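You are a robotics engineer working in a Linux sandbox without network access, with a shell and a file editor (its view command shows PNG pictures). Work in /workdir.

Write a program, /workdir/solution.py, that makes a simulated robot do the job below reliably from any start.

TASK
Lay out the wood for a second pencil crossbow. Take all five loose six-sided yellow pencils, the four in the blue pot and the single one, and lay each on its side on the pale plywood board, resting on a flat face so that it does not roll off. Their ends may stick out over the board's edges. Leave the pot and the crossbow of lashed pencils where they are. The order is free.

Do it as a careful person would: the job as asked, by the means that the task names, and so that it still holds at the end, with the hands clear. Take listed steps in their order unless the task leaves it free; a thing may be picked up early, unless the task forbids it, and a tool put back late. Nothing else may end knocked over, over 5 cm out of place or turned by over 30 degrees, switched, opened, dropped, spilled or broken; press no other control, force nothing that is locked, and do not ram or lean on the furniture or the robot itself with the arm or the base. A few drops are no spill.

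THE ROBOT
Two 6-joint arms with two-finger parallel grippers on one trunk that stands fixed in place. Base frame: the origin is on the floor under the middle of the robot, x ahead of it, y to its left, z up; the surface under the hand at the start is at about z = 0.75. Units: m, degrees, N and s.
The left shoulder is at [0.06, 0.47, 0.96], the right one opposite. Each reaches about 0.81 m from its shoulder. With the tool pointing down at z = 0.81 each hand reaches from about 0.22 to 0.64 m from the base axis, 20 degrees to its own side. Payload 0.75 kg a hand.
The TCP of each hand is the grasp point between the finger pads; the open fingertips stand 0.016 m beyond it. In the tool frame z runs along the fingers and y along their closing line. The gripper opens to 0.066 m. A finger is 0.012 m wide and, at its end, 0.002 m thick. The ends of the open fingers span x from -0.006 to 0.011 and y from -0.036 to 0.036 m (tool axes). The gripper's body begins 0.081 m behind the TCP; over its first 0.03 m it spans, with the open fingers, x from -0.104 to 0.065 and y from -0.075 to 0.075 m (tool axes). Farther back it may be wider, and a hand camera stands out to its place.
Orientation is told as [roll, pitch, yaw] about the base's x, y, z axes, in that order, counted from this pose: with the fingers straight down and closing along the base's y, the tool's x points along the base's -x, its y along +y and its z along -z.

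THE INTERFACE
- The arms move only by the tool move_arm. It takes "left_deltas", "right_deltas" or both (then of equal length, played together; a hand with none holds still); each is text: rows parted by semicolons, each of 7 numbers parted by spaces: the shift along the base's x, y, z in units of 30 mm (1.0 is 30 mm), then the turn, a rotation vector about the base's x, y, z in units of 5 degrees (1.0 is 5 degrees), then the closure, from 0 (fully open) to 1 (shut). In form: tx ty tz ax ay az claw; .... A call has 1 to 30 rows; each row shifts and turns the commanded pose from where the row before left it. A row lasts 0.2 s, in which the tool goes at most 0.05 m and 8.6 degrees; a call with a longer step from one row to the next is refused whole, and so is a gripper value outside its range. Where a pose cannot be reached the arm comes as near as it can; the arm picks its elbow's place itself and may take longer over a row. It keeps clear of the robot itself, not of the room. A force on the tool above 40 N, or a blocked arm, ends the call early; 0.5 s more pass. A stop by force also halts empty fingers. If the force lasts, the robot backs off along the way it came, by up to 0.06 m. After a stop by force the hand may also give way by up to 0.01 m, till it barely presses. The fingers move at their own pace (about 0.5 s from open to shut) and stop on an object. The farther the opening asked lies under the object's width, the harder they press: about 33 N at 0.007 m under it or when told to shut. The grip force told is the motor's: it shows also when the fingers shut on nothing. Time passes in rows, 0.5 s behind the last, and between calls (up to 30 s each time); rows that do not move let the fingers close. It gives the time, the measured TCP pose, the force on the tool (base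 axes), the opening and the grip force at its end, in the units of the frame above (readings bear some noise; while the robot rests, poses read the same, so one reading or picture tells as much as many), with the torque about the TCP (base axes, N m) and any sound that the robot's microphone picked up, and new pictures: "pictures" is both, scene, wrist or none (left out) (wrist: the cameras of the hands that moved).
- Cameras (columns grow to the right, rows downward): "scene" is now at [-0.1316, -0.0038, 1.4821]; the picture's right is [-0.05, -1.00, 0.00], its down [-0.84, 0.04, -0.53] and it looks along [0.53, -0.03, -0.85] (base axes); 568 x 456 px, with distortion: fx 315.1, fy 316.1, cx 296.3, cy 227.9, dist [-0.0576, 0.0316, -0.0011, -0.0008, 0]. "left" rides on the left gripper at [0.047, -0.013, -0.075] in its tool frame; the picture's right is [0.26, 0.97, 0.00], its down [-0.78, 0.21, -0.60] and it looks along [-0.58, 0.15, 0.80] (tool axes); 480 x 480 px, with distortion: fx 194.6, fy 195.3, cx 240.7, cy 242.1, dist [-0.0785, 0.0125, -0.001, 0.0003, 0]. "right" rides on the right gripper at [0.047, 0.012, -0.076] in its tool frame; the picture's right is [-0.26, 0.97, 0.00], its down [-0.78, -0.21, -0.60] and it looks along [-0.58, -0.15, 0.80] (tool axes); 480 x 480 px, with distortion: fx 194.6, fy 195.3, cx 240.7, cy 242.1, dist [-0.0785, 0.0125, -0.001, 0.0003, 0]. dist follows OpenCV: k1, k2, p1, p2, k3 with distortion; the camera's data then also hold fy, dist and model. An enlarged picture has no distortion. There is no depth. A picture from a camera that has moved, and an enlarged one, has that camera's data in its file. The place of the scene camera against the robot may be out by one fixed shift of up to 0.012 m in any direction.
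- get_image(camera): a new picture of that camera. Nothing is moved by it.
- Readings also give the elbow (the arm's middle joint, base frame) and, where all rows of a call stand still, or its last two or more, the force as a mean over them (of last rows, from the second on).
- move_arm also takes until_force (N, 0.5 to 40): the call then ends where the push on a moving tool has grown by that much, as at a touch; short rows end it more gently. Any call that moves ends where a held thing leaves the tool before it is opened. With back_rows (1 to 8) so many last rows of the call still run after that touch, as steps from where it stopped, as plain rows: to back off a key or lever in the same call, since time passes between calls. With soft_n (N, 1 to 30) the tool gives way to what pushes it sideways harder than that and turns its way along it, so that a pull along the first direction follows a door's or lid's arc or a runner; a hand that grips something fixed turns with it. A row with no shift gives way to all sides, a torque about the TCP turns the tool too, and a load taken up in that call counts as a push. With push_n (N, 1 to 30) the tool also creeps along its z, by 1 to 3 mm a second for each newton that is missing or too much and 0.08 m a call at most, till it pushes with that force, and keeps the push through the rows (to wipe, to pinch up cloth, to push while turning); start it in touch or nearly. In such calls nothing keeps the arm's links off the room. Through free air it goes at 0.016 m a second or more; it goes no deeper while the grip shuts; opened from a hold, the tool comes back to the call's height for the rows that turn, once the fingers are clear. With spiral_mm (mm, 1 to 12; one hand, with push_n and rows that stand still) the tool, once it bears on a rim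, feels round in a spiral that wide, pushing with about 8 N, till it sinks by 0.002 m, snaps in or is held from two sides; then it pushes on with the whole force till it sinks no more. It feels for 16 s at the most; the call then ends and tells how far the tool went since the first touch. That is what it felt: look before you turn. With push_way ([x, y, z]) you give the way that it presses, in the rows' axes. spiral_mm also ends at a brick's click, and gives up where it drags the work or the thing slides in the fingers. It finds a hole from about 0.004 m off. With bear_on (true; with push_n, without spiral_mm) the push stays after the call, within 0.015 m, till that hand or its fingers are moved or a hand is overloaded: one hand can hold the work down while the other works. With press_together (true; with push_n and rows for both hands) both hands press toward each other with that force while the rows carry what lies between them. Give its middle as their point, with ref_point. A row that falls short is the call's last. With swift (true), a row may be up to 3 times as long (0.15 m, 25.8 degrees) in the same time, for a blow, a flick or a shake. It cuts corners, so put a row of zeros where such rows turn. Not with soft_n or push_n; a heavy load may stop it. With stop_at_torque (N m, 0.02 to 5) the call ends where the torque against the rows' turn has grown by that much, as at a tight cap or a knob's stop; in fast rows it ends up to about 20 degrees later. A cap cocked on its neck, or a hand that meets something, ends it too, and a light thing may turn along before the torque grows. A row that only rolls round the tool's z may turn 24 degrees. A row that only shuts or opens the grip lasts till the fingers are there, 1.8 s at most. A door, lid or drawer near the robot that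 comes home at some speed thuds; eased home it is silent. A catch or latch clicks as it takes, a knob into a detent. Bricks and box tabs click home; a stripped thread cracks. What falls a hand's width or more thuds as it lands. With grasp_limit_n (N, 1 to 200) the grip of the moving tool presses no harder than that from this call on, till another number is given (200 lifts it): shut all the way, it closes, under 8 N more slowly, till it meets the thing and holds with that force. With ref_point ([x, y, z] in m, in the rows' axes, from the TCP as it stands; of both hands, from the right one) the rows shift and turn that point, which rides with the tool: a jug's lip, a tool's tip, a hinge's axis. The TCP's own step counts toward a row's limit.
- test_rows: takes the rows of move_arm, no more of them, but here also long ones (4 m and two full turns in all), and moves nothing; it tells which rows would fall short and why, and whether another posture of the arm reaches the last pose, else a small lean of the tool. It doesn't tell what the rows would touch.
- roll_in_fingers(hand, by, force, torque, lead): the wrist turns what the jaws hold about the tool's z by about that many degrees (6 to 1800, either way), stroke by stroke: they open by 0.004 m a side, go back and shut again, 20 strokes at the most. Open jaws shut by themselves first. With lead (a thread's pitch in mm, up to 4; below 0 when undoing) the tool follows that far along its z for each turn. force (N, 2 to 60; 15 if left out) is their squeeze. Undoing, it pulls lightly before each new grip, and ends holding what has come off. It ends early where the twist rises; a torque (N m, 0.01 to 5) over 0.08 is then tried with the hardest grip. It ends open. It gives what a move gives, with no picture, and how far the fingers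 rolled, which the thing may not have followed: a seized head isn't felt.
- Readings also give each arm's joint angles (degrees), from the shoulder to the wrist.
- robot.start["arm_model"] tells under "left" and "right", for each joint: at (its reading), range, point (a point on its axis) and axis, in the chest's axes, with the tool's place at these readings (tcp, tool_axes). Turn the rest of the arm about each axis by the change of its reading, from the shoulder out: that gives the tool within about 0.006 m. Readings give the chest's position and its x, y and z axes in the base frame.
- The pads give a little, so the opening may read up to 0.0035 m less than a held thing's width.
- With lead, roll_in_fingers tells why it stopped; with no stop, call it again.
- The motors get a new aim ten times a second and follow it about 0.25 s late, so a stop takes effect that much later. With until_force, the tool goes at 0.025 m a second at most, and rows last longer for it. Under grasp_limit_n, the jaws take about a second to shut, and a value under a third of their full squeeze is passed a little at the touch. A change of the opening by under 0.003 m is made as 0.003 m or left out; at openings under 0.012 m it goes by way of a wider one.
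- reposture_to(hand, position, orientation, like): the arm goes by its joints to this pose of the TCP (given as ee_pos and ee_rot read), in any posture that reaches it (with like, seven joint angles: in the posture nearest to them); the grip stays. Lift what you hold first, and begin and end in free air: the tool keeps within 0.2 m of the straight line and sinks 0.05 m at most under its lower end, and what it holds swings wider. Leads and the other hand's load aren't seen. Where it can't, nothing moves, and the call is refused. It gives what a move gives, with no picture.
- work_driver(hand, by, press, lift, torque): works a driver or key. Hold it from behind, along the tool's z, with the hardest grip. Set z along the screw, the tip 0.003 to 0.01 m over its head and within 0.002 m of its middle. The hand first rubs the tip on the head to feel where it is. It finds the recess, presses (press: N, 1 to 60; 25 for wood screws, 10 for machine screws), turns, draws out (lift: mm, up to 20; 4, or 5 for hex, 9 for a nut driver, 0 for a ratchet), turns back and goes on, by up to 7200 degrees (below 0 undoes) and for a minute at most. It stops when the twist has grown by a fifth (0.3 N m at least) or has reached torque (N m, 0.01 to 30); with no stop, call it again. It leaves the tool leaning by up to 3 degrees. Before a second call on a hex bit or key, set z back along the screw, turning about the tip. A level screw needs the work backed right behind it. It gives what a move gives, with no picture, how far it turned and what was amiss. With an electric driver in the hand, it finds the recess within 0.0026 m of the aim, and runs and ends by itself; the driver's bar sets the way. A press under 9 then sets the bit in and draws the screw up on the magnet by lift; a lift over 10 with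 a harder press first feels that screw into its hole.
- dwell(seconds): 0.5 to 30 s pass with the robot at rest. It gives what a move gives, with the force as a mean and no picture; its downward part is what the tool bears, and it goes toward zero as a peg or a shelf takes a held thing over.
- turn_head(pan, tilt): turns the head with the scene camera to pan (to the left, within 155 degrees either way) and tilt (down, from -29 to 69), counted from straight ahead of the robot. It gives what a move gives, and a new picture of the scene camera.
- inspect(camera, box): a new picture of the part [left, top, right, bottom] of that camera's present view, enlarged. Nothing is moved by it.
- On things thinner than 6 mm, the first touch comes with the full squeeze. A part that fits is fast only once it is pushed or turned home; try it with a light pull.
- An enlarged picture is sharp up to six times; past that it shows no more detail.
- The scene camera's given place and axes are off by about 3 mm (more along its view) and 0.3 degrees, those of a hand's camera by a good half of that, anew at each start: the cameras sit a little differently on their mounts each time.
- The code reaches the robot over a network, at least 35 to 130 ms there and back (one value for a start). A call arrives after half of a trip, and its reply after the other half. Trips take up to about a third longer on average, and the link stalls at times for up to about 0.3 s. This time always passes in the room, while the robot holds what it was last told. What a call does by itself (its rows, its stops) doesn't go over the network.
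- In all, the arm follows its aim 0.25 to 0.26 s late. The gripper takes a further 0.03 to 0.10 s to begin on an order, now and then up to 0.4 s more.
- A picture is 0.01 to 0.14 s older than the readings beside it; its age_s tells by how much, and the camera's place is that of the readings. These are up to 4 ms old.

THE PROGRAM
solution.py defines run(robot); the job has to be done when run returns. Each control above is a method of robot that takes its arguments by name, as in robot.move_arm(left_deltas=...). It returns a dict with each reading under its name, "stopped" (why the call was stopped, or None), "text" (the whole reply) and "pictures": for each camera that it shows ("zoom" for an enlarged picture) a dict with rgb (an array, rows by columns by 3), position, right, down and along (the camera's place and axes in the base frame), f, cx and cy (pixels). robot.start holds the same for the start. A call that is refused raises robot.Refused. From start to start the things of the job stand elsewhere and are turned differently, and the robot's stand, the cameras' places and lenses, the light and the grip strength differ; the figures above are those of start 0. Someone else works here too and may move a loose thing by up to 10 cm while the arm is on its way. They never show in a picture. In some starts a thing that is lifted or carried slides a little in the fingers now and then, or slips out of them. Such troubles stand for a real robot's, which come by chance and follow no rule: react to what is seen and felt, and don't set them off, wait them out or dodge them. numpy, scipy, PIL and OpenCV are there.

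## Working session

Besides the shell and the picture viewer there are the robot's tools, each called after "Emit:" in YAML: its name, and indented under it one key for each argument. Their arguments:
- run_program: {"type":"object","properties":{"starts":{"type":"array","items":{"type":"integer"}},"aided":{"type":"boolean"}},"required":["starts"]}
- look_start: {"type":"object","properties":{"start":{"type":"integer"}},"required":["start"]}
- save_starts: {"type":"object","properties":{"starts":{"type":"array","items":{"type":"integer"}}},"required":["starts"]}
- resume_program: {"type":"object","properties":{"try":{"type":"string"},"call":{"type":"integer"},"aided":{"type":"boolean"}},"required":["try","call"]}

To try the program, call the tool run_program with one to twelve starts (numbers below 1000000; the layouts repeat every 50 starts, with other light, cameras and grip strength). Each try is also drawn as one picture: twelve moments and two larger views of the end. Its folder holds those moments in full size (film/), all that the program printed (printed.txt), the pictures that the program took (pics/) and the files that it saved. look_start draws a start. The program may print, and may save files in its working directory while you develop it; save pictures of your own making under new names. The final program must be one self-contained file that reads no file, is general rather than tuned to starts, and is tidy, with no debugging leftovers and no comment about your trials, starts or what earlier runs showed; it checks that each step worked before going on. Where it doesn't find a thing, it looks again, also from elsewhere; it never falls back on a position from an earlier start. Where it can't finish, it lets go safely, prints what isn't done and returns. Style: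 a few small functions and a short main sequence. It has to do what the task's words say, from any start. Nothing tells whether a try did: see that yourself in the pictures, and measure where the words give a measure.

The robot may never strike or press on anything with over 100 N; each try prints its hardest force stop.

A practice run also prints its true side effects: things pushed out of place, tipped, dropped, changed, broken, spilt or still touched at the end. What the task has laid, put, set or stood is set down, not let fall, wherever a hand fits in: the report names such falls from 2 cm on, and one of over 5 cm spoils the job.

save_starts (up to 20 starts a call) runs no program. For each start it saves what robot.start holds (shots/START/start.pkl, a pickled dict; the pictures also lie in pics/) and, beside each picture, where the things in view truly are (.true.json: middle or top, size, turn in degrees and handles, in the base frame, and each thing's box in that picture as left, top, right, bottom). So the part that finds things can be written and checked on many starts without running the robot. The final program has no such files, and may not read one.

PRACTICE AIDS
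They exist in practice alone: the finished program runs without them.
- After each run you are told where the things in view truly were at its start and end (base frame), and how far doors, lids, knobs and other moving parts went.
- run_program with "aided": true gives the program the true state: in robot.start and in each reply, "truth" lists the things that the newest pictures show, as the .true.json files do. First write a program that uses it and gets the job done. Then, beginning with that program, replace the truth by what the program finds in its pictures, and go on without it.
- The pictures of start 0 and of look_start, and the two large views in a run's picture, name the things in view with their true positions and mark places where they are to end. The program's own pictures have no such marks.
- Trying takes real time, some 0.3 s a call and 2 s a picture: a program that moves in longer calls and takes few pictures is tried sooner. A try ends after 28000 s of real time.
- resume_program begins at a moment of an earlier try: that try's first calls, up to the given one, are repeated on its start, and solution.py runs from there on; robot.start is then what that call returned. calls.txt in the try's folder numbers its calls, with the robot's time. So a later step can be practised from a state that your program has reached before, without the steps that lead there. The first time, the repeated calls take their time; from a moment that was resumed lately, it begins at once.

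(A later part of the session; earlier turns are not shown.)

```bash
cd /workdir && sed -n 1,420p core.py
```

```text
"""Lay the five loose pencils side by side on the plywood board.

Both arms and the scene camera are first calibrated on the board's outline. Then, pencil by
pencil: survey the desk, locate a pencil from several hand-camera views, pick it, lay it down.
Lengths are in metres, angles in degrees.
"""
from collections import namedtuple
from itertools import islice, product

import cv2
import numpy as np
from scipy import ndimage
from scipy.optimize import least_squares, minimize
from scipy.spatial.transform import Rotation

# The things of the job.
COUNT, LENGTH, RADIUS = 5, 0.175, 0.0037
DESK, BOARD_TOP, BOARD_HALF = 0.75, 0.762, np.array([0.075, 0.055])
POT_RADIUS, POT_RIM = 0.037, 0.85
WORK_AREA = (0.16, 0.54, -0.46, 0.46)
SPACING = 0.019
ROW = SPACING * (np.arange(COUNT) - (COUNT - 1) / 2)

# The robot.
UPPER_ARM, FOREARM, HAND, CRANK = 0.30585, 0.3, 0.1998, 11.227
JOINT_MIN = np.array([-60, -70, 38, -160, 15, -160])
JOINT_MAX = np.array([100, 66, 160, 160, 108, 160])
PARKED = np.array([0.0, -20, 110, 0, 90, 0])
TOOL_DOWN = np.diag([-1.0, 1, -1])
LINK_TO_TOOL = np.array([[0, 0, 1.0], [0, 1, 0], [-1, 0, 0]])
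PLATFORM_EDGE, PLATFORM_TOP, SHADOW_EDGE, FAR_LIMIT = 0.175, 0.835, 0.21, 0.58
WIDE, READY, LOOSE, SHUT = 0.066, 0.024, 0.014, 0.0
PINCH = np.array([0.002, 0, 0.0095])
UP = np.array([0, 0, 1.0])

# Spheres (x, y, z, radius) round the hand's bulky parts, in the tool frame, margin included.
HAND_BODY = np.array([(0, y, -0.095, 0.045) for y in (-0.048, 0, 0.048)]
                     + [(-0.08, y, -0.112, 0.042) for y in (-0.012, 0.012)]
                     + [(0.05, 0, -0.083, 0.032), (0, 0, -0.145, 0.05)])

Pencil = namedtuple("Pencil", "centre axis twist", defaults=[0])
Grasp = namedtuple("Grasp", "standoff grip lifted opening held cost")
Placing = namedtuple("Placing", "hover down spot cost")


class Mishap(Exception):
    """A step did not turn out as planned."""


# ---------------------------------------------------------------- geometry

def norm(v):
    return np.linalg.norm(v, axis=-1)


def unit(v):
    return v / (norm(v)[..., None] + 1e-12)


def euler(order, angles):
    return Rotation.from_euler(order, angles, degrees=True).as_matrix()


def turn(vector):
    return Rotation.from_rotvec(vector, degrees=True).as_matrix()


def turn_between(a, b):
    return Rotation.from_matrix(b @ a.T).as_rotvec(degrees=True)


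def along(pencil, count=2):
    """Points from one end of the pencil to the other."""
    return pencil.centre + np.linspace(-0.5, 0.5, count)[:, None] * LENGTH * pencil.axis


def upright(pencil):
    return pencil.axis[2] > 0.3


def distance_to(points, a, b):
    share = np.clip((points - a) @ (b - a) / ((b - a) @ (b - a)), 0, 1)
    return norm(points - a - share[..., None] * (b - a))


def gap(pencil, others):
    """Least distance from a pencil's axis to those of the others."""
    return min((distance_to(along(pencil, 60), *along(o)).min() for o in others), default=1.0)


def mismatch(a, b):
    """How far pencil a lies beside pencil b at the worst."""
    return distance_to(along(a, 5)[1:4], *along(b)).max()


def among(pencil, others, tolerance):
    return any(mismatch(pencil, other) < tolerance for other in others)


def without(pencils, *some):
    return [p for p in pencils if not any(p is other for other in some)]


def lies_under(a, b):
    steps = (along(b, 60)[:, None] - along(a, 60)).reshape(-1, 3)
    step = steps[norm(steps).argmin()]
    return norm(step) < 3 * RADIUS and step[2] > 0.003


def around(point, reach):
    return point[0] - reach, point[0] + reach, point[1] - reach, point[1] + reach


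def grid(x0, x1, y0, y1, heights, step):
    axes = np.arange(x0, x1, step), np.arange(y0, y1, step), heights
    return np.stack(np.meshgrid(*axes, indexing="ij"), -1).squeeze().astype(np.float32)


def to_board(points, board):
    return (points - [board[0], board[1], 0]) @ euler("z", board[2])


def from_board(points, board):
    return points @ euler("z", board[2]).T + [board[0], board[1], 0]


def outside_board(points, board):
    """Signed distance from the outline of a board at (x, y, yaw)."""
    return (abs(to_board(points, board)[..., :2]) - BOARD_HALF).max(-1)


def in_sight(points, eye, margin=0.0):
    """Whether points are neither hidden from the eye by the robot's platform nor in its shadow."""
    x, z = points[..., 0], points[..., 2]
    at_top = x + (eye[0] - x) * np.maximum(PLATFORM_TOP - z, 0) / (eye[2] - z)
    return (x >= SHADOW_EDGE + margin) & (at_top > PLATFORM_EDGE + margin)


# ---------------------------------------------------------------- seeing

def camera_axes(picture):
    return np.column_stack([picture["right"], picture["down"], picture["along"]])


class View:
    """A picture with its camera's pose. Hues count from tint, the board's colour in that camera."""

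    def __init__(self, picture, position, axes, tint):
        self.picture, self.position, self.axes = picture, position, axes
        self.rgb = cv2.GaussianBlur(picture["rgb"].astype(np.float32), (0, 0), 0.7) + 4
        r, g, b = np.moveaxis(np.log(self.rgb / tint), -1, 0)
        warmth = (r + g) / 2 - b
        self.pale, self.warm = self.rgb.min(-1), self.rgb / tint @ [0.5, 0.5, -1]
        self.blue = np.clip((b - r - 0.4) / 0.3, 0, 1)
        self.yellow = np.clip((warmth - 0.12) / 0.24, 0, 1) * (abs(r - g - 0.07) < 0.13) * (g > -1.9)

    def pixels(self, points):
        pic = self.picture
        x, y, z = np.moveaxis((points - self.position) @ self.axes, -1, 0)
        x, y = x / np.maximum(z, 1e-3), y / np.maximum(z, 1e-3)
        k1, k2, p1, p2, _ = pic.get("dist", np.zeros(5))
        rr = np.minimum(x * x + y * y, 4)
        scale = 1 + rr * (k1 + rr * k2) + 2 * (p1 * y + p2 * x)
        return (pic["cx"] + pic["f"] * (x * scale + p2 * rr),
                pic["cy"] + pic.get("fy", pic["f"]) * (y * scale + p1 * rr))

    def sample(self, image, points):
        return ndimage.map_coordinates(image, self.pixels(points)[::-1], order=1)

    def shows(self, points, slack=RADIUS):
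        """Whether there is yellow, however faint in a highlight, along a straight run of points."""
        across = unit(np.cross(points[-1] - points[0], points[0] - self.position))
        band = points + np.linspace(-slack, slack, 7)[:, None, None] * across
        return (self.sample(self.yellow, band).max(0) > 0.15).mean() > 0.75

    def cast(self, points, height):
        """Where the sight lines through the points meet a level plane."""
        rays = points - self.position
        return self.position + rays * (height - self.position[2]) / rays[..., 2:]


def best_fit(score, guess, steps):
    simplex = guess + np.vstack([np.zeros(len(steps)), np.diag(steps)])
    return minimize(lambda x: -score(x), guess, method="Nelder-Mead",
                    options={"initial_simplex": simplex, "maxfev": 200}).x


def board_face(board):
    (a, b), step = BOARD_HALF, 0.002
    return from_board(grid(step / 2 - a, a, step / 2 - b, b, BOARD_TOP, step), board)


def find_board(view):
    """(x, y, yaw) of the palest board-sized patch of the desk, or None."""
    desk = grid(*WORK_AREA, BOARD_TOP, 0.004)
    pale = view.sample(view.pale, desk)
    dark = 1.5 * np.median(pale)
    evidence = np.maximum(view.pale - dark, 0)
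    x, y, _ = desk[ndimage.maximum_position(ndimage.gaussian_filter(np.maximum(pale - dark, 0), 11))]

    def score(board):  # of equal fits the nearest wins: the platform may hide the board's near edge
        return view.sample(evidence, board_face(board)).mean() * (1.5 - board[0])

    fits = [best_fit(score, np.array([x, y, yaw]), [0.01, 0.01, 15]) for yaw in (0, 60, 120)]
    board = max(fits, key=score)
    return board if (view.sample(view.pale, board_face(board)) > dark).mean() > 0.3 else None


def board_has_moved(view, board):
    """Whether a hand camera shows wood outside the board's last known outline, or desk inside it."""
    step = 0.003
    plane = grid(*around(board, 0.16), BOARD_TOP, step)
    pale, outside = view.sample(view.pale, plane), outside_board(plane, board)
    pale = pale / max(np.percentile(pale[outside < 0], 90), 1) * (view.sample(view.yellow, plane) < 0.15)
    pale *= in_sight(plane, view.position, 0.02)
    past_floor = plane[..., 0] > board[0] - 0.045  # the floor before the desk is pale, too
    patches, _ = ndimage.label(ndimage.binary_opening((pale > 0.75) & past_floor))
    wood = np.isin(patches, patches[outside < 0]) & (patches > 0)
    above_fingers = view.pixels(plane)[1] < 0.4 * len(view.pale)
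    desk = ndimage.binary_opening((0 < pale) & (pale < 0.5) & above_fingers)
    return (wood & (outside > 0.008) | desk & (outside < -0.008)).sum() * step ** 2 > 0.0005


def find_pot(view):
    """The middle of the blue pot's foot, or None."""
    desk = grid(*WORK_AREA, (DESK + POT_RIM) / 2, 0.002)
    x, y, z = desk[ndimage.maximum_position(ndimage.gaussian_filter(view.sample(view.blue, desk), 16))]
    outline = desk[distance_to(desk, *view.cast(np.array([[x, y, DESK + 0.012], [x, y, POT_RIM]]), z)) < POT_RADIUS]
    dx, dy = best_fit(lambda d: view.sample(view.blue, outline + [*d, 0]).mean(), np.zeros(2), [0.01, 0.01])
    return np.array([x + dx, y + dy, DESK]) if view.sample(view.blue, outline + [dx, dy, 0]).mean() > 0.25 else None


def strongest_line(points, weights):
    """The two ends of the best supported unbroken straight run of points."""
    def beside(cloud, centre, axis):
        return norm(np.cross(cloud - centre, axis))

    rng = np.random.default_rng(0)
    some = rng.permutation(len(points))[:1500]
    lines = [(a, unit(b - a)) for a, b in rng.choice(points, (600, 2)) if 0.01 < norm(b - a) < LENGTH]
    if not lines:
        return points[0], points[0] + 0.001
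    centre, axis = max(lines, key=lambda line: weights[some] @ (beside(points[some], *line) < RADIUS))
    for _ in range(4):
        near = np.flatnonzero(beside(points, centre, axis) < 1.5 * RADIUS)
        near = near[np.argsort(points[near] @ axis)]
        near = max(np.split(near, 1 + np.flatnonzero(np.diff(points[near] @ axis) > 0.03)), key=len)
        centre = np.average(points[near], axis=0, weights=weights[near])
        spread = points[near] - centre
        axis = np.linalg.eigh(spread.T * weights[near] @ spread)[1][:, -1]
    first, last = np.percentile(spread @ axis, [1, 99])
    return centre + (first - 0.001) * axis, centre + (last + 0.001) * axis


def find_pencils(views, points):
    """The pencils among those points that look yellow in all views, or in all but one."""
    spare = min(1, len(views) - 1)
    yellow = np.empty((len(points), 0))
    for view in views:
        yellow = np.column_stack([yellow, view.sample(view.yellow, points)])
        keep = (yellow < 0.5).sum(1) <= spare
        points, yellow = points[keep], yellow[keep]
    weights, unclaimed, found = (yellow + 0.2).prod(1), yellow >= 0.5, []
    for _ in range(3 * COUNT):
        left = unclaimed.sum(1) > spare
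        if left.sum() < 40:
            break
        low, high = sorted(strongest_line(points[left], weights[left]), key=lambda end: end[2])
        axis, seen = unit(high - low), norm(high - low)
        solid = seen > 0.05 and (distance_to(points[left], low, high) < RADIUS).sum() > 1500 * seen
        unclaimed[distance_to(points, low, high) < 1.5 * RADIUS] = False
        if not solid:
            continue
        found.append(Pencil(high - axis * (LENGTH if axis[2] > 0.3 else seen) / 2, axis))
        for i, view in enumerate(views):
            rays = [unit(p - view.position) for p in (points, low, high)]
            sight = unit(rays[1] + rays[2])
            apart = distance_to(*(ray / (ray @ sight)[..., None] for ray in rays))
            unclaimed[:, i] &= apart * norm(high - view.position) > 1.5 * RADIUS
    return found


def refine(pencil, views):
    """Fit a pencil to the middle of its streak, wherever a view shows that apart from others."""
    shares, offsets = np.linspace(-0.5, 0.5, 25), np.linspace(-0.008, 0.008, 33)
    for _ in range(4):
        slopes, misses = [0.1 * np.eye(6)], [np.zeros(6)]
        for view in views:
            across = unit(np.cross(pencil.axis, pencil.centre - view.position))
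            cuts = along(pencil, len(shares))[:, None] + offsets[:, None] * across
            warm = view.sample(view.warm, cuts)
            peak = np.maximum(warm - np.maximum(warm.max(1, keepdims=True) / 2, 0.03), 0)
            clear = (peak.max(1) > 0) & (peak[:, [0, -1]].max(1) == 0) & (view.sample(view.yellow, cuts).max(1) > 0.5)
            slopes.append(np.kron(np.column_stack([np.ones(clear.sum()), shares[clear]]), across))
            misses.append(peak[clear] @ offsets / peak[clear].sum(1))
        slopes, misses = np.vstack(slopes), np.concatenate(misses)
        step = least_squares(lambda x: slopes @ x - misses, np.zeros(6), loss="soft_l1", f_scale=0.0005).x
        pencil = Pencil(pencil.centre + step[:3], unit(pencil.axis + step[3:] / LENGTH))
    return pencil


def grounded(pencil):
    """The pencil brought to rest on the desk, the board or the pot's floor, if it is that near."""
    heights = along(pencil)[:, 2]
    if upright(pencil):
        rise = np.clip(DESK + 0.005 - heights[0], -0.01, 0.03)
        return Pencil(pencil.centre + pencil.axis * rise / pencil.axis[2], pencil.axis)
    for level in DESK + RADIUS, BOARD_TOP + RADIUS:
        if abs(heights - level).max() < 0.004:
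            return Pencil(np.array([*pencil.centre[:2], level]), unit(pencil.axis * [1, 1, 0]))
    return pencil


def is_real(pencil, views, pot):
    """Whether the pencil rests on something, and shows in each view where the pot doesn't hide it."""
    points = along(pencil, 44)[2:-2]
    for view in views:
        hidden = np.any([(points[:, 2] < z) & (norm((view.cast(points, z) - pot)[:, :2]) < POT_RADIUS + 0.004)
                         for z in np.linspace(DESK, POT_RIM, 8)], axis=0)
        end_on = abs(unit(points[-1] - view.position) @ pencil.axis) > 0.97
        if not end_on and hidden.mean() < 0.85 and not view.shows(points[~hidden]):
            return False
    at_pot = norm((points - pot)[:, :2]).min() < POT_RADIUS + 0.012
    return points[:, 2].min() > DESK - 0.008 and (at_pot or points[:, 2].max() < BOARD_TOP + 0.035)


def off_edge(angle):
    """An angle round a pencil's axis, counted from the nearest of its six edges."""
    return (angle + 30) % 60 - 30


def cross_section(view, middle, axis, across):
    """The slopes of the three colours across a pencil, in steps of 0.1 mm, along its sharpest direction."""
    stations, offsets = np.linspace(-0.007, 0.007, 80), np.arange(-0.012, 0.012, 0.0001)
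    slopes = []
    for skew in np.linspace(-0.15, 0.15, 31):
        strip = middle + stations[:, None, None] * (axis + skew * across) + offsets[:, None] * across
        colours = [np.median(view.sample(view.rgb[..., c], strip), axis=0) + 4 for c in range(3)]
        slopes.append(ndimage.gaussian_filter1d(np.log(colours), 1, order=1))
    return max(slopes, key=lambda slope: (slope[0] ** 2 + (slope[0] - slope[2]) ** 2).sum())


def find_twist(view, middle, axis, origin):
    """The angle from the direction origin to a pencil's nearest edge, from a close view round middle."""
    across = unit(np.cross(axis, view.position - middle))
    toward = np.cross(across, axis)
    nearness = RADIUS / ((view.position - middle) @ toward)
    slopes = cross_section(view, middle, axis, across)
    yellowing = ndimage.gaussian_filter1d(slopes[0] - slopes[2], 1.2)
    first, last = max(((i, i + width) for width in range(62, 90) for i in range(len(yellowing) - width)),
                      key=lambda sides: max(yellowing[sides[0]], 0) * -yellowing[sides[1]])
    creases = ndimage.gaussian_filter1d(norm(np.gradient(slopes, axis=1).T), 2)

    def evidence(angle):
        turns = np.radians(angle + np.arange(-120, 120, 60))
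        lines = np.sin(turns) / (1 - nearness * np.cos(turns))
        shares = (lines - lines.min()) / np.ptp(lines)
        inner = first + (last - first) * shares[abs(shares - 0.5) < 0.29]
        return np.interp(inner, range(len(creases)), creases).sum()

    return off_edge(max(range(0, 60, 2), key=evidence) - np.degrees(np.arctan2(origin @ across, origin @ toward)))


def board_outline(view, board):
    """Sight lines, in camera axes, to the outline of the pale patch near the board; its colour."""
    plane = grid(*around(board, 0.16), BOARD_TOP, 0.0005)
    red, near = view.sample(view.rgb[..., 0], plane), norm(plane[..., :2] - board[:2]) < 0.07
    mask = (red > 0.7 * np.percentile(red[near], 70)).astype(np.uint8)
    mask = cv2.morphologyEx(mask, cv2.MORPH_OPEN, cv2.getStructuringElement(cv2.MORPH_ELLIPSE, (21, 21)))
    inside = plane[near & (ndimage.uniform_filter(mask * 1.0, 120) > 0.8)]
    if not len(inside):
        raise Mishap("the board is not in the picture")
    columns, rows = np.vstack(cv2.findContours(mask, cv2.RETR_EXTERNAL, cv2.CHAIN_APPROX_NONE)[0])[::8, 0].T
    outline = plane[rows, columns]
    outline = outline[norm(outline - np.median(inside, axis=0)) < norm(BOARD_HALF) + 0.005]
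    tint = [np.median(view.sample(view.rgb[..., c], inside)) for c in range(3)]
    return unit(outline - view.position) @ view.axes, np.array(tint)


def fit_cameras(shots, outlines, board):
    """The cameras' errors that make all outlines match one board; the number of views that still don't."""
    cameras = list(dict.fromkeys(camera for camera, _ in shots))
    spread = np.concatenate([camera.SPREAD for camera in cameras] + [[0.03, 0.03, 5]])

    def errors(x):
        return dict(zip(cameras, np.split(x * spread, np.cumsum([len(c.SPREAD) for c in cameras]))))

    def traces(x):
        for (camera, view), rays in zip(shots, outlines):
            position, axes = camera.camera(view.picture, errors(x)[camera])
            rays = rays @ axes.T
            yield position + rays * (BOARD_TOP - position[2]) / rays[:, 2:], position

    def misses(x):
        return [outside_board(points, board + (x * spread)[-3:]) for points, _ in traces(x)]

    best = np.zeros(len(spread))
    for scale in (0.02, 0.008, 0.003, 0.0007):
        best = least_squares(lambda x: np.append(np.arctan(np.concatenate(misses(x)) / scale), x), best).x
        outlines = [rays[in_sight(*trace, 0.02)] for rays, trace in zip(outlines, traces(best))]
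    return errors(best), sum((abs(miss) < 0.0012).sum() <= len(miss) / 2 for miss in misses(best))


class Head:
    """The scene camera. error holds the shift and the turn that correct its given pose."""
    SPREAD = np.array([0.008] * 3 + [0.3] * 3)

    def __init__(self, robot):
        self.robot, self.error, self.tint = robot, np.zeros(6), np.array([190, 195, 165])
        self.pan = self.whole = None

    def face(self, pan):
        if pan != self.pan:
            self.pan, self.whole = pan, self.robot.turn_head(pan=pan, tilt=57)["pictures"]["scene"]

    @staticmethod
    def camera(picture, error):
        return picture["position"] + error[:3], turn(error[3:]) @ camera_axes(picture)

    def view(self, picture):
```

```bash
cd /workdir && sed -n 420,760p core.py
```

```text
    def view(self, picture):
        return View(picture, *self.camera(picture, self.error), self.tint)

    def look(self, area=WORK_AREA):
        """An enlarged view of an area of the desk."""
        pixels = self.view(self.whole).pixels(np.array(list(product(area[:2], area[2:], [DESK]))))
        pixels = np.clip(np.transpose(pixels), 0, self.whole["rgb"].shape[1::-1]).astype(int)
        box = pixels.min(0).tolist() + pixels.max(0).tolist()
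        return self.view(self.robot.inspect(camera="scene", box=box)["pictures"]["zoom"])


# ---------------------------------------------------------------- moving

class Arm:
    """One arm, moved along paths of joint angles.

    error holds six joint offsets (true minus read) and the hand camera's shift and turn.
    """
    SPREAD = np.array([0.7, 0.7, 0.7, 4, 2, 4] + [0.002] * 3 + [0.2] * 3)

    def __init__(self, robot, name):
        self.robot, self.name, self.side = robot, name, 1 if name == "right" else -1
        start = robot.start
        self.shoulder = np.add(start["chest position"], start["arm_model"][name]["point"][1])
        self.error, self.tint = np.zeros(12), np.array([190, 195, 165])
        self.heading, self.trim = np.zeros(6), np.zeros(6)
        self.opening, self.held, self.parked = WIDE, None, False
        self.read(start)
        self.command = self.aim(self.joints)
        place, axes = self.pose(self.reading)
        picture = start["pictures"][name]
        self.mount = axes.T @ (picture["position"] - place), axes.T @ camera_axes(picture)

    def links(self, q):
        """Elbow, wrist and tool axes for joint angles q."""
        elbow = self.shoulder + UPPER_ARM * euler("ZY", [self.side * q[0], q[1] + CRANK])[:, 2]
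        forearm = euler("ZY", [self.side * q[0], q[1] + q[2] - 90])
        axes = forearm @ euler("XYX", [self.side * q[3], q[4], self.side * q[5]]) @ LINK_TO_TOOL
        return elbow, elbow + FOREARM * forearm[:, 0], axes

    def pose(self, q):
        _, wrist, axes = self.links(q)
        return wrist + HAND * axes[:, 2], axes

    def solve(self, place, axes):
        """Joint angles for a tool pose, with the arm stretched out if it is too far."""
        reach = place - HAND * axes[:, 2] - self.shoulder
        span = min(norm(reach), UPPER_ARM + FOREARM - 1e-6)
        swing, rise = np.degrees([np.arctan2(reach[1], reach[0]), np.arcsin(unit(reach)[2])])
        upper, fore = (np.degrees(np.arccos((a * a + span * span - b * b) / (2 * a * span)))
                       for a, b in ((UPPER_ARM, FOREARM), (FOREARM, UPPER_ARM)))
        m = euler("ZY", [swing, fore - rise]).T @ axes @ LINK_TO_TOOL.T
        roll, bend, spin = np.degrees([np.arctan2(m[1, 0], -m[2, 0]), np.arccos(np.clip(m[0, 0], -1, 1)),
                                       np.arctan2(m[0, 1], m[0, 2])])
        return np.array([self.side * swing, 90 - rise - upper - CRANK, upper + fore + CRANK,
                         self.side * roll, bend, self.side * spin])

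    def camera(self, picture, error):
        place, axes = self.pose(picture["joints"] + error[:6])
        return place + axes @ (self.mount[0] + error[6:9]), axes @ turn(error[9:]) @ self.mount[1]

    @property
    def joints(self):
        return self.reading + self.error[:6]

    @property
    def holding(self):
        return self.opening == SHUT and 0.002 < self.width < 0.0095

    def check_hold(self):
        if not self.holding:
            raise Mishap(f"the {self.name} hand does not hold a pencil")

    def read(self, reply):
        axes = euler("xyz", reply[self.name + "_ee_rot"]) @ TOOL_DOWN
        self.reading = self.solve(np.array(reply[self.name + "_ee_pos"]), axes)
        self.width = reply[self.name + "_opening"]

    def aim(self, q):
        """The pose to command so that the joints come to rest at q despite sag and friction."""
        reach = norm((self.links(q)[1] - self.shoulder)[:2])
        sag = np.array([0, 2.92 * reach, 0.35, 0, 0, 0])
        friction = np.array([0.14, 0.26 + 1.75 * reach, 0.38, 0.19, 0.19, 0.2])
        return self.pose(q - self.error[:6] - sag + friction * self.heading + self.trim)

    def follow(self, path):
        """Go through the joint angles of path, one a row."""
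        rows, before, self.parked = [], self.joints, False
        for q in path:
            self.heading = np.where(abs(q - before) > 0.02, np.sign(q - before), self.heading)
            place, axes = self.aim(q)
            step = [*(place - self.command[0]) / 0.03, *turn_between(self.command[1], axes) / 5]
            rows.append(" ".join(f"{x:.5f}" for x in [*step, 1 - self.opening / WIDE]))
            self.command, before = (place, axes), q
        for first in range(0, len(rows), 30):
            self.send(rows[first:first + 30])
        if abs(self.joints - path[-1]).max() > 4:
            raise Mishap(f"the {self.name} arm did not arrive")

    def send(self, rows, pictures="none"):
        reply = self.robot.move_arm(**{self.name + "_deltas": ";".join(rows)}, pictures=pictures)
        self.read(reply)
        if reply["stopped"]:
            raise Mishap(f"the {self.name} arm stopped: {reply['stopped']}")
        return reply

    def glide(self, goal, step=0.008):
        """Move the tool in a straight line to its pose at the joint angles goal."""
        (p0, r0), (p1, r1) = self.pose(self.joints), self.pose(goal)
        twist = turn_between(r0, r1)
        shares = np.linspace(0, 1, 2 + int(max(norm(p1 - p0) / step, norm(twist) / 4)))[1:]
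        self.follow([self.solve(p0 + s * (p1 - p0), turn(s * twist) @ r0) for s in shares])

    def settle(self, goal):
        """Take out what is left between the reading and the goal."""
        for _ in range(3):
            if norm(self.pose(goal)[0] - self.pose(self.joints)[0]) < 0.0015:
                break
            short = goal - self.joints
            self.trim += np.where(short * self.heading > 0, 0.7 * short, 0)
            self.follow([goal])

    def close_in(self, goal):
        """Settle in free air just short of the goal, then go the rest gently."""
        share = min(0.008 / norm(self.pose(goal)[0] - self.pose(self.joints)[0]), 1)
        near = goal + share * (self.joints - goal)
        self.glide(near)
        self.settle(near)
        self.glide(goal, 0.003)

    def set_opening(self, opening, pictures="none"):
        self.opening = opening
        return self.send([f"0 0 0 0 0 0 {1 - opening / WIDE:.5f}"], pictures)

    def look(self):
        picture = dict(self.set_opening(self.opening, "wrist")["pictures"][self.name], joints=self.reading)
        return View(picture, *self.camera(picture, self.error), self.tint)

    def see_twist(self, view, pencil, origin):
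        """find_twist for a pencil just beside the fingers, by enlarging the present view."""
        place, axes = self.pose(self.joints)
        station = (0.019 - (pencil.centre - place) @ axes[:, 0]) / (pencil.axis @ axes[:, 0])
        middle = pencil.centre + np.clip(station, -0.44 * LENGTH, 0.44 * LENGTH) * pencil.axis
        u, v = np.clip(view.pixels(middle), 40, np.array(view.pale.shape[::-1]) - 40).astype(int).tolist()
        picture = self.robot.inspect(camera=self.name, box=[u - 40, v - 40, u + 40, v + 40])["pictures"]["zoom"]
        return find_twist(View(picture, view.position, view.axes, self.tint), middle, pencil.axis, origin)

    def anchor(self):
        """Command the parked posture outright, so that the rows that follow start from a known pose."""
        place, axes = self.aim(PARKED)
        angles = Rotation.from_matrix(axes @ TOOL_DOWN).as_euler("xyz", degrees=True)
        self.read(self.robot.reposture_to(hand=self.name, position=place.tolist(), orientation=angles.tolist(),
                                          like=np.insert(PARKED, 2, 0).tolist()))
        self.command, self.parked = (place, axes), True

    def back_off(self):
        """Take up from where a broken-off move has left the arm, and get clear."""
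        if self.holding:
            self.set_opening(SHUT)
        else:
            self.held = None
            self.set_opening(min(max(self.width + 0.008, LOOSE), WIDE))
        self.command = self.aim(self.joints)
        place, axes = self.pose(self.joints)
        goal = self.solve(place + 0.03 * (UP if self.held else -axes[:, 2]), axes)
        if in_range(goal):
            self.glide(goal)


def in_range(*postures):
    return all((JOINT_MIN <= q).all() and (q <= JOINT_MAX).all() for q in postures)


def strain(q):
    """A cost that grows as joints near their limits."""
    return (np.maximum(1 - np.minimum(q - JOINT_MIN, JOINT_MAX - q) / 25, 0) ** 2).sum()


def finger_spheres(opening):
    shape = [(-0.002, 0.001, 0.013, 0.003), (0.006, 0.001, 0.013, 0.003), (0.002, 0.003, 0.002, 0.007),
             (0.002, 0.005, -0.014, 0.013), (0, 0.009, -0.036, 0.021), (0, 0.012, -0.062, 0.032)]
    return np.array([(x, side * (opening / 2 + y), z, r) for x, y, z, r in shape for side in (-1, 1)])


def clearance(arm, q, obstacles, opening, held=None):
    """Least distance from the arm at q, and a pencil it holds, to the room and to capsules."""
    elbow, wrist, axes = arm.links(q)
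    spheres = [HAND_BODY, finger_spheres(opening)]
    if held:
        spheres.append(np.column_stack([along(held, 20), np.full(20, RADIUS)]))
    spheres = np.vstack(spheres)
    centres = np.vstack([wrist + (spheres[:, :3] + [0, 0, HAND]) @ axes.T, np.linspace(wrist, elbow, 7)[:4]])
    radii = np.append(spheres[:, 3], [0.052] * 4)
    x, _, z = centres.T
    room = [z - np.where(radii > 0.03, BOARD_TOP + 0.005, DESK - 0.005), FAR_LIMIT - x,
            np.hypot(np.maximum(x - PLATFORM_EDGE, 0), np.maximum(z - PLATFORM_TOP, 0))]
    return (np.min(room + [distance_to(centres, a, b) - r for a, b, r in obstacles], axis=0) - radii).min()


def route(arm, start, goal, obstacles):
    """A clear path of joint angles; the shoulder raises the arm on the way as far as needed."""
    def room(q):
        return clearance(arm, q, obstacles, arm.opening, arm.held)

    def leg(a, b):
        (p0, r0), (p1, r1) = arm.pose(a), arm.pose(b)
        turned = abs(b - a)
        rows = max(turned[:3].sum() / 3.5, (turned[[0, 3, 4, 5]].sum() + abs((b - a)[1:3].sum())) / 7.5)
        shares = np.cumsum([0.3, 0.7] + [1] * int(max(rows - 1, 0)) + [0.7, 0.3])
        return [a + s * (b - a) for s in shares / shares[-1]] if rows > 0 else []

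    wanted, tried = min(0.025, 0.8 * room(start), 0.8 * room(goal)), []
    for lifts in sorted(product((0, 8, 18, 32), repeat=2), key=sum):
        a, b = (q - [0, lift, 0, 0, 0, 0] for q, lift in zip((start, goal), lifts))
        path = leg(start, a) + leg(a, b) + leg(b, goal)
        shortfall = sum(max(wanted - room(q), 0) for q in path)
        if shortfall == 0:
            return path
        tried.append((shortfall, path))
    return min(tried, key=lambda t: t[0])[1]


def travel(arm, goal, obstacles):
    arm.trim = np.zeros(6)
    arm.follow(route(arm, arm.joints, goal, obstacles))


# ---------------------------------------------------------------- planning

def viewpoints(arm, target, eyes, obstacles, count, spin_weight):
    """Postures whose hand camera sees the target, clear of the fingers, apart from each other and the eyes."""
    options, near_side = [], np.array([max(target[0] - 0.09, SHADOW_EDGE), *target[1:]])
    for bearing, tilt, spin in product(range(0, 360, 30), (12, 26, 40, 52), range(0, 360, 45)):
        axes = euler("ZYZ", [bearing, tilt, spin]) @ TOOL_DOWN
        place = target - axes @ [0.03, 0, 0.19]
        q, eye = arm.solve(place, axes), place + axes @ arm.mount[0]
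        if in_range(q) and in_sight(near_side, eye) and clearance(arm, q, obstacles, WIDE) > 0.025:
            options.append((q, np.append(axes[:, 2], spin_weight * np.radians(q[3:]))))
    if len(options) < count:
        raise Mishap(f"the {arm.name} hand cannot look at {target.round(2)}")

    def merit(option):
        apart = min(norm(option[1] - other[1]) for other in chosen)
        return min(apart, 0.75 + 2 * spin_weight) - abs(option[0] - chosen[-1][0]).sum() / 1000

    chosen = [(arm.joints, np.append(unit(target - eye), np.zeros(3))) for eye in eyes]
    for _ in range(count):
        chosen.append(max(options, key=merit))
    return [q for q, _ in chosen[-count:]]


def tool_pose(held, pencil, roll, floor, opening):
    """The tool's pose that puts held (tool frame) on pencil, the fingertips not under floor.

    roll turns the tool about the pencil, counted from the steepest approach.
    """
    def frame(axis, toward):
        side = unit(np.cross(toward, axis))
        return np.column_stack([axis, side, np.cross(axis, side)])

    axes = turn(roll * pencil.axis) @ frame(pencil.axis, -UP) @ frame(held.axis, UP).T
    place = pencil.centre - axes @ held.centre
    tips = np.array(list(product((-0.005, 0.008), (-opening / 2 - 0.001, opening / 2 + 0.001), [0.016])))
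    return place + UP * max(floor - (place + tips @ axes.T)[:, 2].min(), 0), axes


def holds(offsets):
    """Ways to hold a pencil (in the tool frame) at offsets from its middle, each with a cost."""
    for offset, slant, way in product(offsets, (0, 15, 30), (1, -1)):
        axis = euler("y", way * slant * (np.sign(offset) or 1)) @ [way, 0, 0]
        yield Pencil(PINCH - offset * axis, axis), (slant / 40) ** 2 + (offset / 0.06) ** 2


def placings(arm, held, spot, obstacles):
    """The ways in which the arm can lay the held pencil on spot; those that brush a lying one cost most."""
    def room(things, low, high):
        return min(clearance(arm, q, things, LOOSE, held) for q in np.linspace(low, high, 3))

    tall = [(foot, top, radius) for foot, top, radius in obstacles if top[2] > BOARD_TOP + 0.03]
    floor = spot.centre[2] - RADIUS + 0.0005
    for way, roll in product((1, -1), range(-32, 33, 8)):
        place, axes = tool_pose(held, Pencil(spot.centre, way * spot.axis), roll, floor, LOOSE)
        down, hover = arm.solve(place, axes), arm.solve(place + 0.025 * (UP - axes[:, 2]), axes)
        brush = max(-room(obstacles, down, hover), 0) if in_range(down, hover) else np.inf
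        if not brush or brush < 2 * RADIUS and room(tall, down, hover) > 0:
            cost = (roll / 20) ** 2 + (off_edge(held.twist + roll) / 7) ** 2 + strain(down)
            yield Placing(hover, down, spot, cost + 20 * (brush > 0) + 5000 * brush)


def grasps(arm, held, pencil, lift, obstacles):
    """The ways in which the arm can take pencil so that it is held as given.

    Where there is no room, the fingers may nudge its neighbours; in the row on the board only slightly.
    """
    nudge = 0.003 if pencil.centre[2] == BOARD_TOP + RADIUS else 2 * RADIUS
    for roll in range(0, 360, 15) if upright(pencil) else (0, -12, 12):
        place, axes = tool_pose(held, pencil, roll, along(pencil)[:, 2].min() - RADIUS - 0.001, SHUT)
        postures = [arm.solve(p, axes) for p in (place - 0.045 * axes[:, 2], place, place + lift)]
        if not in_range(*postures):
            continue
        actual = Pencil(axes.T @ (pencil.centre - place), held.axis)
        cost = max(map(strain, postures)) + (0 if upright(pencil) else abs(roll) / 8)
        for opening, least in (READY, 0), (LOOSE, -nudge):
            room = min(clearance(arm, q, obstacles, opening) for q in np.linspace(*postures[:2], 3))
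            if room > least:
                tight = 600 * (READY - opening) + 0.01 / (max(room, 0) + 0.002) - 1000 * min(room, 0)
                yield Grasp(*postures, opening, actual, cost + tight)
                break


def cheapest(options):
    return min(options, key=lambda option: option.cost, default=None)


def plan_grasp(arm, pencil, lift, spot, obstacles):
    """The best grasp from which the arm can go on to lay the pencil on spot, or None."""
    options = []
    for held, cost in holds([0.055, 0.075] if upright(pencil) else [0, -0.03, 0.03, -0.06, 0.06]):
        placing = cheapest(placings(arm, held, spot, obstacles))
        for grasp in grasps(arm, held, pencil, lift, obstacles) if placing else ():
            way = abs(placing.hover - grasp.lifted).sum() / 400
            options.append(grasp._replace(cost=grasp.cost + cost + placing.cost + way))
    return cheapest(options)


# ---------------------------------------------------------------- the job

class Job:
    """What is known of the desk, and the steps of the work."""

    def __init__(self, robot):
        self.arms = [Arm(robot, "left"), Arm(robot, "right")]
        self.head = Head(robot)
        self.board = self.pot = self.scene = self.row_turn = None
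        self.potted = None               # pencils in the pot; None while that is unknown
        self.laid, self.strays = [], []  # lying pencils: done, and still to be laid
        self.tried = []                  # what was looked at from where since the last success
        self.refused, self.mishaps = robot.Refused, 0
        self.calibrated = self.done = False

    def holder(self):
```

```bash
cd /workdir && sed -n 760,1051p core.py
```

```text
    def holder(self):
        return next((arm for arm in self.arms if arm.holding), None)

    def on_board(self, pencil):
        return outside_board(pencil.centre, self.board) < -0.006

    def nearest_arms(self, point):
        return sorted(self.arms, key=lambda arm: norm(arm.shoulder - point))

    def obstacles(self, apart_from=None):
        """Capsules (end, end, radius) round the arms' bases, the pot and the pencils."""
        found = [(arm.shoulder - 0.12 * UP, arm.shoulder - 0.03 * UP, 0.09) for arm in self.arms]
        if self.pot is None:  # a pencil may stand anywhere: one huge capsule covers the desk
            return found + [((DESK - 101) * UP, (DESK - 100) * UP, 100 + LENGTH)]
        for angle in range(0, 360, 30):
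            foot = self.pot + euler("z", angle)[:, 0] * (POT_RADIUS - 0.005)
            found.append((foot, foot + (POT_RIM - DESK - 0.005) * UP, 0.01))
        if self.potted is None:
            found.append((self.pot + 0.1 * UP, self.pot + 0.13 * UP, 0.075))
        return found + [(*along(p), RADIUS + 0.004 * p.axis[2]) for p in self.others(apart_from)]

    def others(self, pencil):
        return without(self.laid + self.strays + (self.potted or []), pencil)

    def make_way(self, working=None):
        """Park the arms that have nothing to do."""
        for arm in self.arms:
            if arm is not working and not arm.parked:
                travel(arm, PARKED, self.obstacles())
                arm.anchor()

    def look_round(self, arm, target, count, spin_weight=0.0):
        self.make_way(arm)
        arm.opening = WIDE
        views, eyes = [], [self.scene.position] + [eye for aim, eye in self.tried if norm(aim - target) < 0.03]
        for q in viewpoints(arm, target, eyes, self.obstacles(), count, spin_weight):
            travel(arm, q, self.obstacles())
            views.append(arm.look())
        self.tried.append((target, views[0].position))
        return views

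    def locate(self):
        """Find the board and the pot with the scene camera. Laid pencils go along with the board."""
        for pan in (0, 25, -25):
            self.head.face(pan)
            self.scene = self.head.look()
            board, pot = find_board(self.scene), find_pot(self.scene)
            if board is not None and pot is not None:
                break
        else:
            raise Mishap("the board or the pot is not to be seen")
        if self.board is not None:
            board[2] -= 180 * round((board[2] - self.board[2]) / 180)
            self.laid = [Pencil(from_board(to_board(p.centre, self.board), board),
                                euler("z", board[2] - self.board[2]) @ p.axis) for p in self.laid]
        self.board, self.pot = board, pot

    def calibrate(self):
        """Fit the errors of both arms and of the scene camera to views of the board's outline."""
        self.locate()
        before, middle = board_face(self.board), np.array([*self.board[:2], BOARD_TOP])
        shots = [(arm, view) for arm in self.arms for view in self.look_round(arm, middle, 5, 0.4)]
        self.make_way()
        self.locate()
        shots.append((self.head, self.scene))
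        outlines, tints = zip(*(board_outline(view, self.board) for _, view in shots))
        errors, misfits = fit_cameras(shots, outlines, self.board)
        moved = norm(board_face(self.board) - before).max() > 0.004
        if misfits + 2 * moved > self.mishaps // 2:
            raise Mishap("the views of the board do not agree")
        for camera, error in errors.items():
            camera.error = error
            camera.tint = np.median([tint for shot, tint in zip(shots, tints) if shot[0] is camera], axis=0)
        self.calibrated = True

    def scan(self, arm, target):
        """The pencils round target, from three views of the hand camera and the scene camera's."""
        space = grid(*around(target, 0.11), np.arange(DESK - 0.004, DESK + 0.19, 0.002), 0.002)
        space = space[(norm(space[..., :2] - self.pot[:2]) > POT_RADIUS) | (space[..., 2] > POT_RIM - 0.01)]
        views = self.look_round(arm, target, 3) + [self.scene]
        found = [grounded(refine(pencil, views)) for pencil in find_pencils(views, space)]
        found = [p for p in found if is_real(p, views if upright(p) else views[:-1], self.pot)]
        return [p for i, p in enumerate(found) if not among(p, found[:i], 0.005)]

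    def lying(self, view):
        """The pencils that one view shows lying on the desk or the board."""
        plane = grid(*WORK_AREA, BOARD_TOP + RADIUS, 0.0015).reshape(-1, 3)
        for pencil in self.potted:
            plane = plane[distance_to(plane, *view.cast(along(pencil), BOARD_TOP + RADIUS)) > 0.012]
        return find_pencils([view], plane)

    def survey(self):
        """Find what stands in the pot, and sort the lying pencils into laid ones and strays."""
        self.locate()
        close = self.head.look(around(self.board, 0.18))
        if not self.holder():
            self.potted = None
            found = self.scan(self.nearest_arms(self.pot)[0], self.pot + 0.13 * UP)
            self.potted = [p for p in found if along(p)[:, 2].max() > POT_RIM - 0.02]
        lying = [p for p in self.lying(close) if self.on_board(p)]
        lying += [p for p in self.lying(self.scene) if not among(p, lying, 0.012)]
        flat = [p for p in lying if self.on_board(p) and gap(p, without(lying, p)) > RADIUS]
        set_down, self.laid = self.laid, []
        for spot in set_down:
            flat.sort(key=lambda p: mismatch(p, spot))
            if flat and mismatch(flat[0], spot) < 0.014:
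                self.laid.append(flat.pop(0))
            elif self.on_board(spot) and gap(spot, lying) > 0.012 and close.shows(along(spot, 20)[5:-5]):
                self.laid.append(spot)
        strays = sorted(without(lying, *self.laid), key=lambda p: outside_board(p.centre, self.board))
        self.strays, self.done = strays[:COUNT - len(self.laid)], len(self.laid) == COUNT

    def search(self):
        """Look for a missing pencil with the hand cameras."""
        for y, x in product((-0.3, -0.1, 0.1, 0.3), (0.26, 0.42)):
            target = np.array([x, y, DESK + 0.05])
            seen = self.lying(*self.look_round(self.nearest_arms(target)[0], target, 1))
            self.strays = [p for p in seen if not among(p, self.laid, 0.014)]
            if self.strays:
                return
        raise Mishap("a pencil is nowhere to be seen")

    def spot(self, yaw, offset):
        """A place on the board, offset from its middle toward the pot's arm and slid away from the platform."""
        axis, across, _ = euler("z", (self.board[2] + yaw + 90) % 180 - 90).T
        centre = np.array([*self.board[:2], BOARD_TOP + RADIUS])
        centre += offset * across * np.sign(across @ (self.nearest_arms(self.pot)[0].shoulder - centre))
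        slide = LENGTH / 2 - (centre[0] - PLATFORM_EDGE - 0.015) / max(axis[0], 0.01)
        return Pencil(centre + np.clip(slide, 0, 0.028) * axis, axis)

    def row_cost(self, yaw):
        """How awkward a row at this angle to the board is to lay and to see."""
        arm, obstacles = self.nearest_arms(self.pot)[0], self.obstacles()
        row = [self.spot(yaw, offset) for offset in ROW]
        shaded = max((along(spot, 20)[:, 0] < SHADOW_EDGE + 0.02).mean() for spot in row)
        return max(min((cost + placing.cost for held, cost in holds([0.055])
                        for placing in placings(arm, held, spot, obstacles)), default=50)
                   for spot in row[1::3]) + yaw / 90 + 100 * shaded ** 3

    def free_spots(self, pencil=None):
        """Free places on the board, tight ones last; then places on the desk, to take the pencil anew from."""
        others, least = self.others(pencil), max(3 - 0.15 * self.mishaps, 2.3) * RADIUS
        if self.row_turn is None or not any(map(self.on_board, others)):
            self.row_turn = min((0, 90), key=self.row_cost)

        def room(spot):
            return min(gap(spot, others), RADIUS - outside_board(spot.centre, self.board), 0.0165)

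        nudges = list(product((0, -2, 2), sorted(np.linspace(-0.01, 0.01, 21), key=abs)))
        row = [max((self.spot(self.row_turn + skew, offset + shift) for skew, shift in nudges), key=room)
               for offset in ROW]
        yield from (spot for spot in sorted(row, key=room, reverse=True) if room(spot) > least)
        for yaw, y, dx in product((0, 60, -60), (0, -0.06, 0.06, -0.12, 0.12, -0.2, 0.2, -0.35), (0, 0.06)):
            spot = Pencil(np.array([max(self.pot[0] - 0.06, 0.32) + dx, y, DESK + RADIUS]), euler("z", yaw)[:, 0])
            if gap(spot, others) > 0.025 and outside_board(along(spot, 20), self.board).min() > 0.02:
                yield spot

    def way_out(self, pencil):
        """The shift that lifts a pencil free: out of the pot without dragging on its wall."""
        foot = along(pencil)[0]
        if not upright(pencil) or norm((foot - self.pot)[:2]) > POT_RADIUS + 0.005:
            return 0.05 * UP
        at_rim = foot + pencil.axis * (POT_RIM - foot[2]) / pencil.axis[2]
        return (at_rim - foot) * [0.4, 0.4, 0] + (POT_RIM - DESK + 0.02) * UP

    def choose(self, pencils):
        """An arm, one of the pencils and a grasp from which it can be laid down."""
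        plans = []
        for pencil in pencils:
            obstacles, lift = self.obstacles(pencil), self.way_out(pencil)
            buried = any(lies_under(pencil, other) for other in without(pencils, pencil))
            for spot, arm in product(islice(self.free_spots(pencil), 20), self.nearest_arms(pencil.centre)):
                grasp = plan_grasp(arm, pencil, lift, spot, obstacles)
                if grasp:
                    plans.append((grasp.cost + 10 * buried - 5 * self.on_board(spot), arm, pencil, grasp))
                    break
        if not plans:
            raise Mishap("no pencil can be reached")
        return sorted(plans, key=lambda plan: plan[0])[self.mishaps // 2 % len(plans)][1:]

    def examine(self, stray):
        """The exact poses of a stray pencil and of the strays that touch it, from close by."""
        found = self.scan(self.nearest_arms(stray.centre)[0], stray.centre)
        heap, exact = [p for p in self.strays if gap(p, [stray]) < 3 * RADIUS], []
        for pencil in heap:
            found.sort(key=lambda p: mismatch(pencil, p))
            if found and mismatch(pencil, found[0]) < 0.04 and not among(found[0], self.laid, 0.005):
                exact.append(found.pop(0))
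        if not exact:
            raise Mishap("the pencil is no longer where it was seen")
        self.strays = without(self.strays, *heap) + exact
        return exact

    def next_pencils(self):
        """The pencils to choose from: strays before the pot, but others after repeated mishaps."""
        if not self.strays and not self.potted:
            self.search()
        index = self.mishaps // 2 % (len(self.strays) + bool(self.potted))
        return self.examine(self.strays[index]) if index < len(self.strays) else self.potted

    def pick(self, arm, pencil, grasp):
        """Take the pencil, lift it free and see how its faces lie between the fingers."""
        self.make_way(arm)
        arm.opening = grasp.opening
        travel(arm, grasp.standoff, self.obstacles())
        view = arm.look()
        stations = np.clip((PINCH - grasp.held.centre) @ grasp.held.axis, -0.06, 0.06) + np.linspace(-0.02, 0.02, 15)
        if not view.shows(pencil.centre + stations[:, None] * pencil.axis, 0.002):
            raise Mishap("the pencil is not in front of the fingers")
        arm.close_in(grasp.grip)
        place, axes = arm.pose(arm.joints)
        arm.held = Pencil(axes.T @ (pencil.centre - place) * [1, 0, 1], unit(axes.T @ pencil.axis * [1, 0, 1]))
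        arm.set_opening(SHUT)
        arm.check_hold()
        self.strays, self.potted = without(self.strays, pencil), without(self.potted, pencil)
        arm.glide(grasp.lifted, 0.012)
        place, axes = arm.pose(arm.joints)
        twist = arm.see_twist(arm.look(), Pencil(place + axes @ arm.held.centre, axes @ arm.held.axis), axes[:, 1])
        arm.check_hold()
        # A pencil that is gripped askew goes on turning toward its faces.
        arm.held = arm.held._replace(twist=30 * np.sin(np.radians(3 * twist)))

    def lay(self, arm):
        """Set the held pencil down, a flat face first, on the first free place within reach."""
        obstacles = self.obstacles()
        options = (cheapest(placings(arm, arm.held, spot, obstacles)) for spot in self.free_spots())
        placing = next(filter(None, options), None)
        if placing is None:
            raise Mishap("there is no place to lay the pencil")
        travel(arm, placing.hover, obstacles)
        if self.mishaps < 3 and board_has_moved(arm.look(), self.board):
            raise Mishap("the board has been moved")
        arm.close_in(placing.down)
        arm.check_hold()
        arm.set_opening(LOOSE)
        arm.held = None
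        arm.glide(placing.hover, 0.005)
        if self.on_board(placing.spot):
            self.laid.append(placing.spot)
            self.check_faces(arm, [p for p in self.laid if gap(p, [placing.spot]) < 1.5 * SPACING])
        elif not any(map(self.on_board, self.strays)):
            raise Mishap("the pencil had to be put on the desk, to be taken anew")

    def check_faces(self, arm, pencils):
        """A pencil that balances on an edge does not count as laid."""
        view = arm.look()
        balancing = [p for p in pencils if abs(arm.see_twist(view, p, UP)) < 15]
        self.laid = without(self.laid, *balancing)
        if balancing:
            raise Mishap("a pencil has come to rest on an edge")

    def lay_next(self):
        self.make_way()
        if not self.calibrated:
            self.calibrate()
        self.survey()
        if not self.done:
            if not self.holder():
                self.pick(*self.choose(self.next_pencils()))
            self.lay(self.holder())

    def wind_up(self):
        if self.holder():
            self.lay(self.holder())
        self.make_way()

    def attempt(self, step):
        """Do a step and tell whether it worked. After one that did not, the arms get clear first."""
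        try:
            for arm in self.arms:
                if self.mishaps and not arm.parked:
                    arm.back_off()
            step()
            self.mishaps, self.tried = 0, []
        except (Mishap, self.refused) as mishap:
            print(mishap)
            self.mishaps += 1
        return not self.mishaps


def run(robot):
    job = Job(robot)
    for _ in range(10 * COUNT):
        job.attempt(job.lay_next)
        if job.done or job.mishaps > 8:
            break
    if not any(job.attempt(job.wind_up) for _ in range(3)):
        print("Not done: the hands are not clear.")
    if job.done:
        print("All five pencils lie on the board.")
    else:
        print(f"Not done: {len(job.laid)} of the five pencils have been laid on the board.")
```

```bash
cd /workdir && wc -l runs/020_start731999/calls.txt && tail -45 runs/020_start731999/calls.txt | cut -c1-260
```

```text
193 runs/020_start731999/calls.txt
149 408.7 s move_arm
150 411.2 s move_arm
151 412.0 s move_arm
152 412.1 s inspect
153 412.2 s inspect
154 418.9 s move_arm
155 421.9 s move_arm
156 422.6 s reposture_to
157 422.7 s inspect
158 422.9 s inspect
159 425.7 s move_arm
160 426.4 s move_arm
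161 433.0 s move_arm
162 433.8 s move_arm
163 434.5 s move_arm
164 441.1 s move_arm
165 447.1 s move_arm
166 447.9 s move_arm
167 452.3 s move_arm
168 453.9 s move_arm
169 454.6 s move_arm
170 456.4 s move_arm
171 459.8 s move_arm
172 463.5 s move_arm
173 464.2 s move_arm
174 465.0 s move_arm
175 466.6 s move_arm
176 467.5 s move_arm
177 469.1 s move_arm
178 470.1 s move_arm
179 471.6 s move_arm
180 472.6 s move_arm
181 473.6 s move_arm
182 474.3 s move_arm
183 475.5 s move_arm
184 476.2 s move_arm
185 477.2 s move_arm
186 478.0 s move_arm
187 479.1 s move_arm
188 479.9 s move_arm
189 480.9 s move_arm
190 481.6 s move_arm
191 482.6 s move_arm
192 483.4 s move_arm
193 484.3 s move_arm
```

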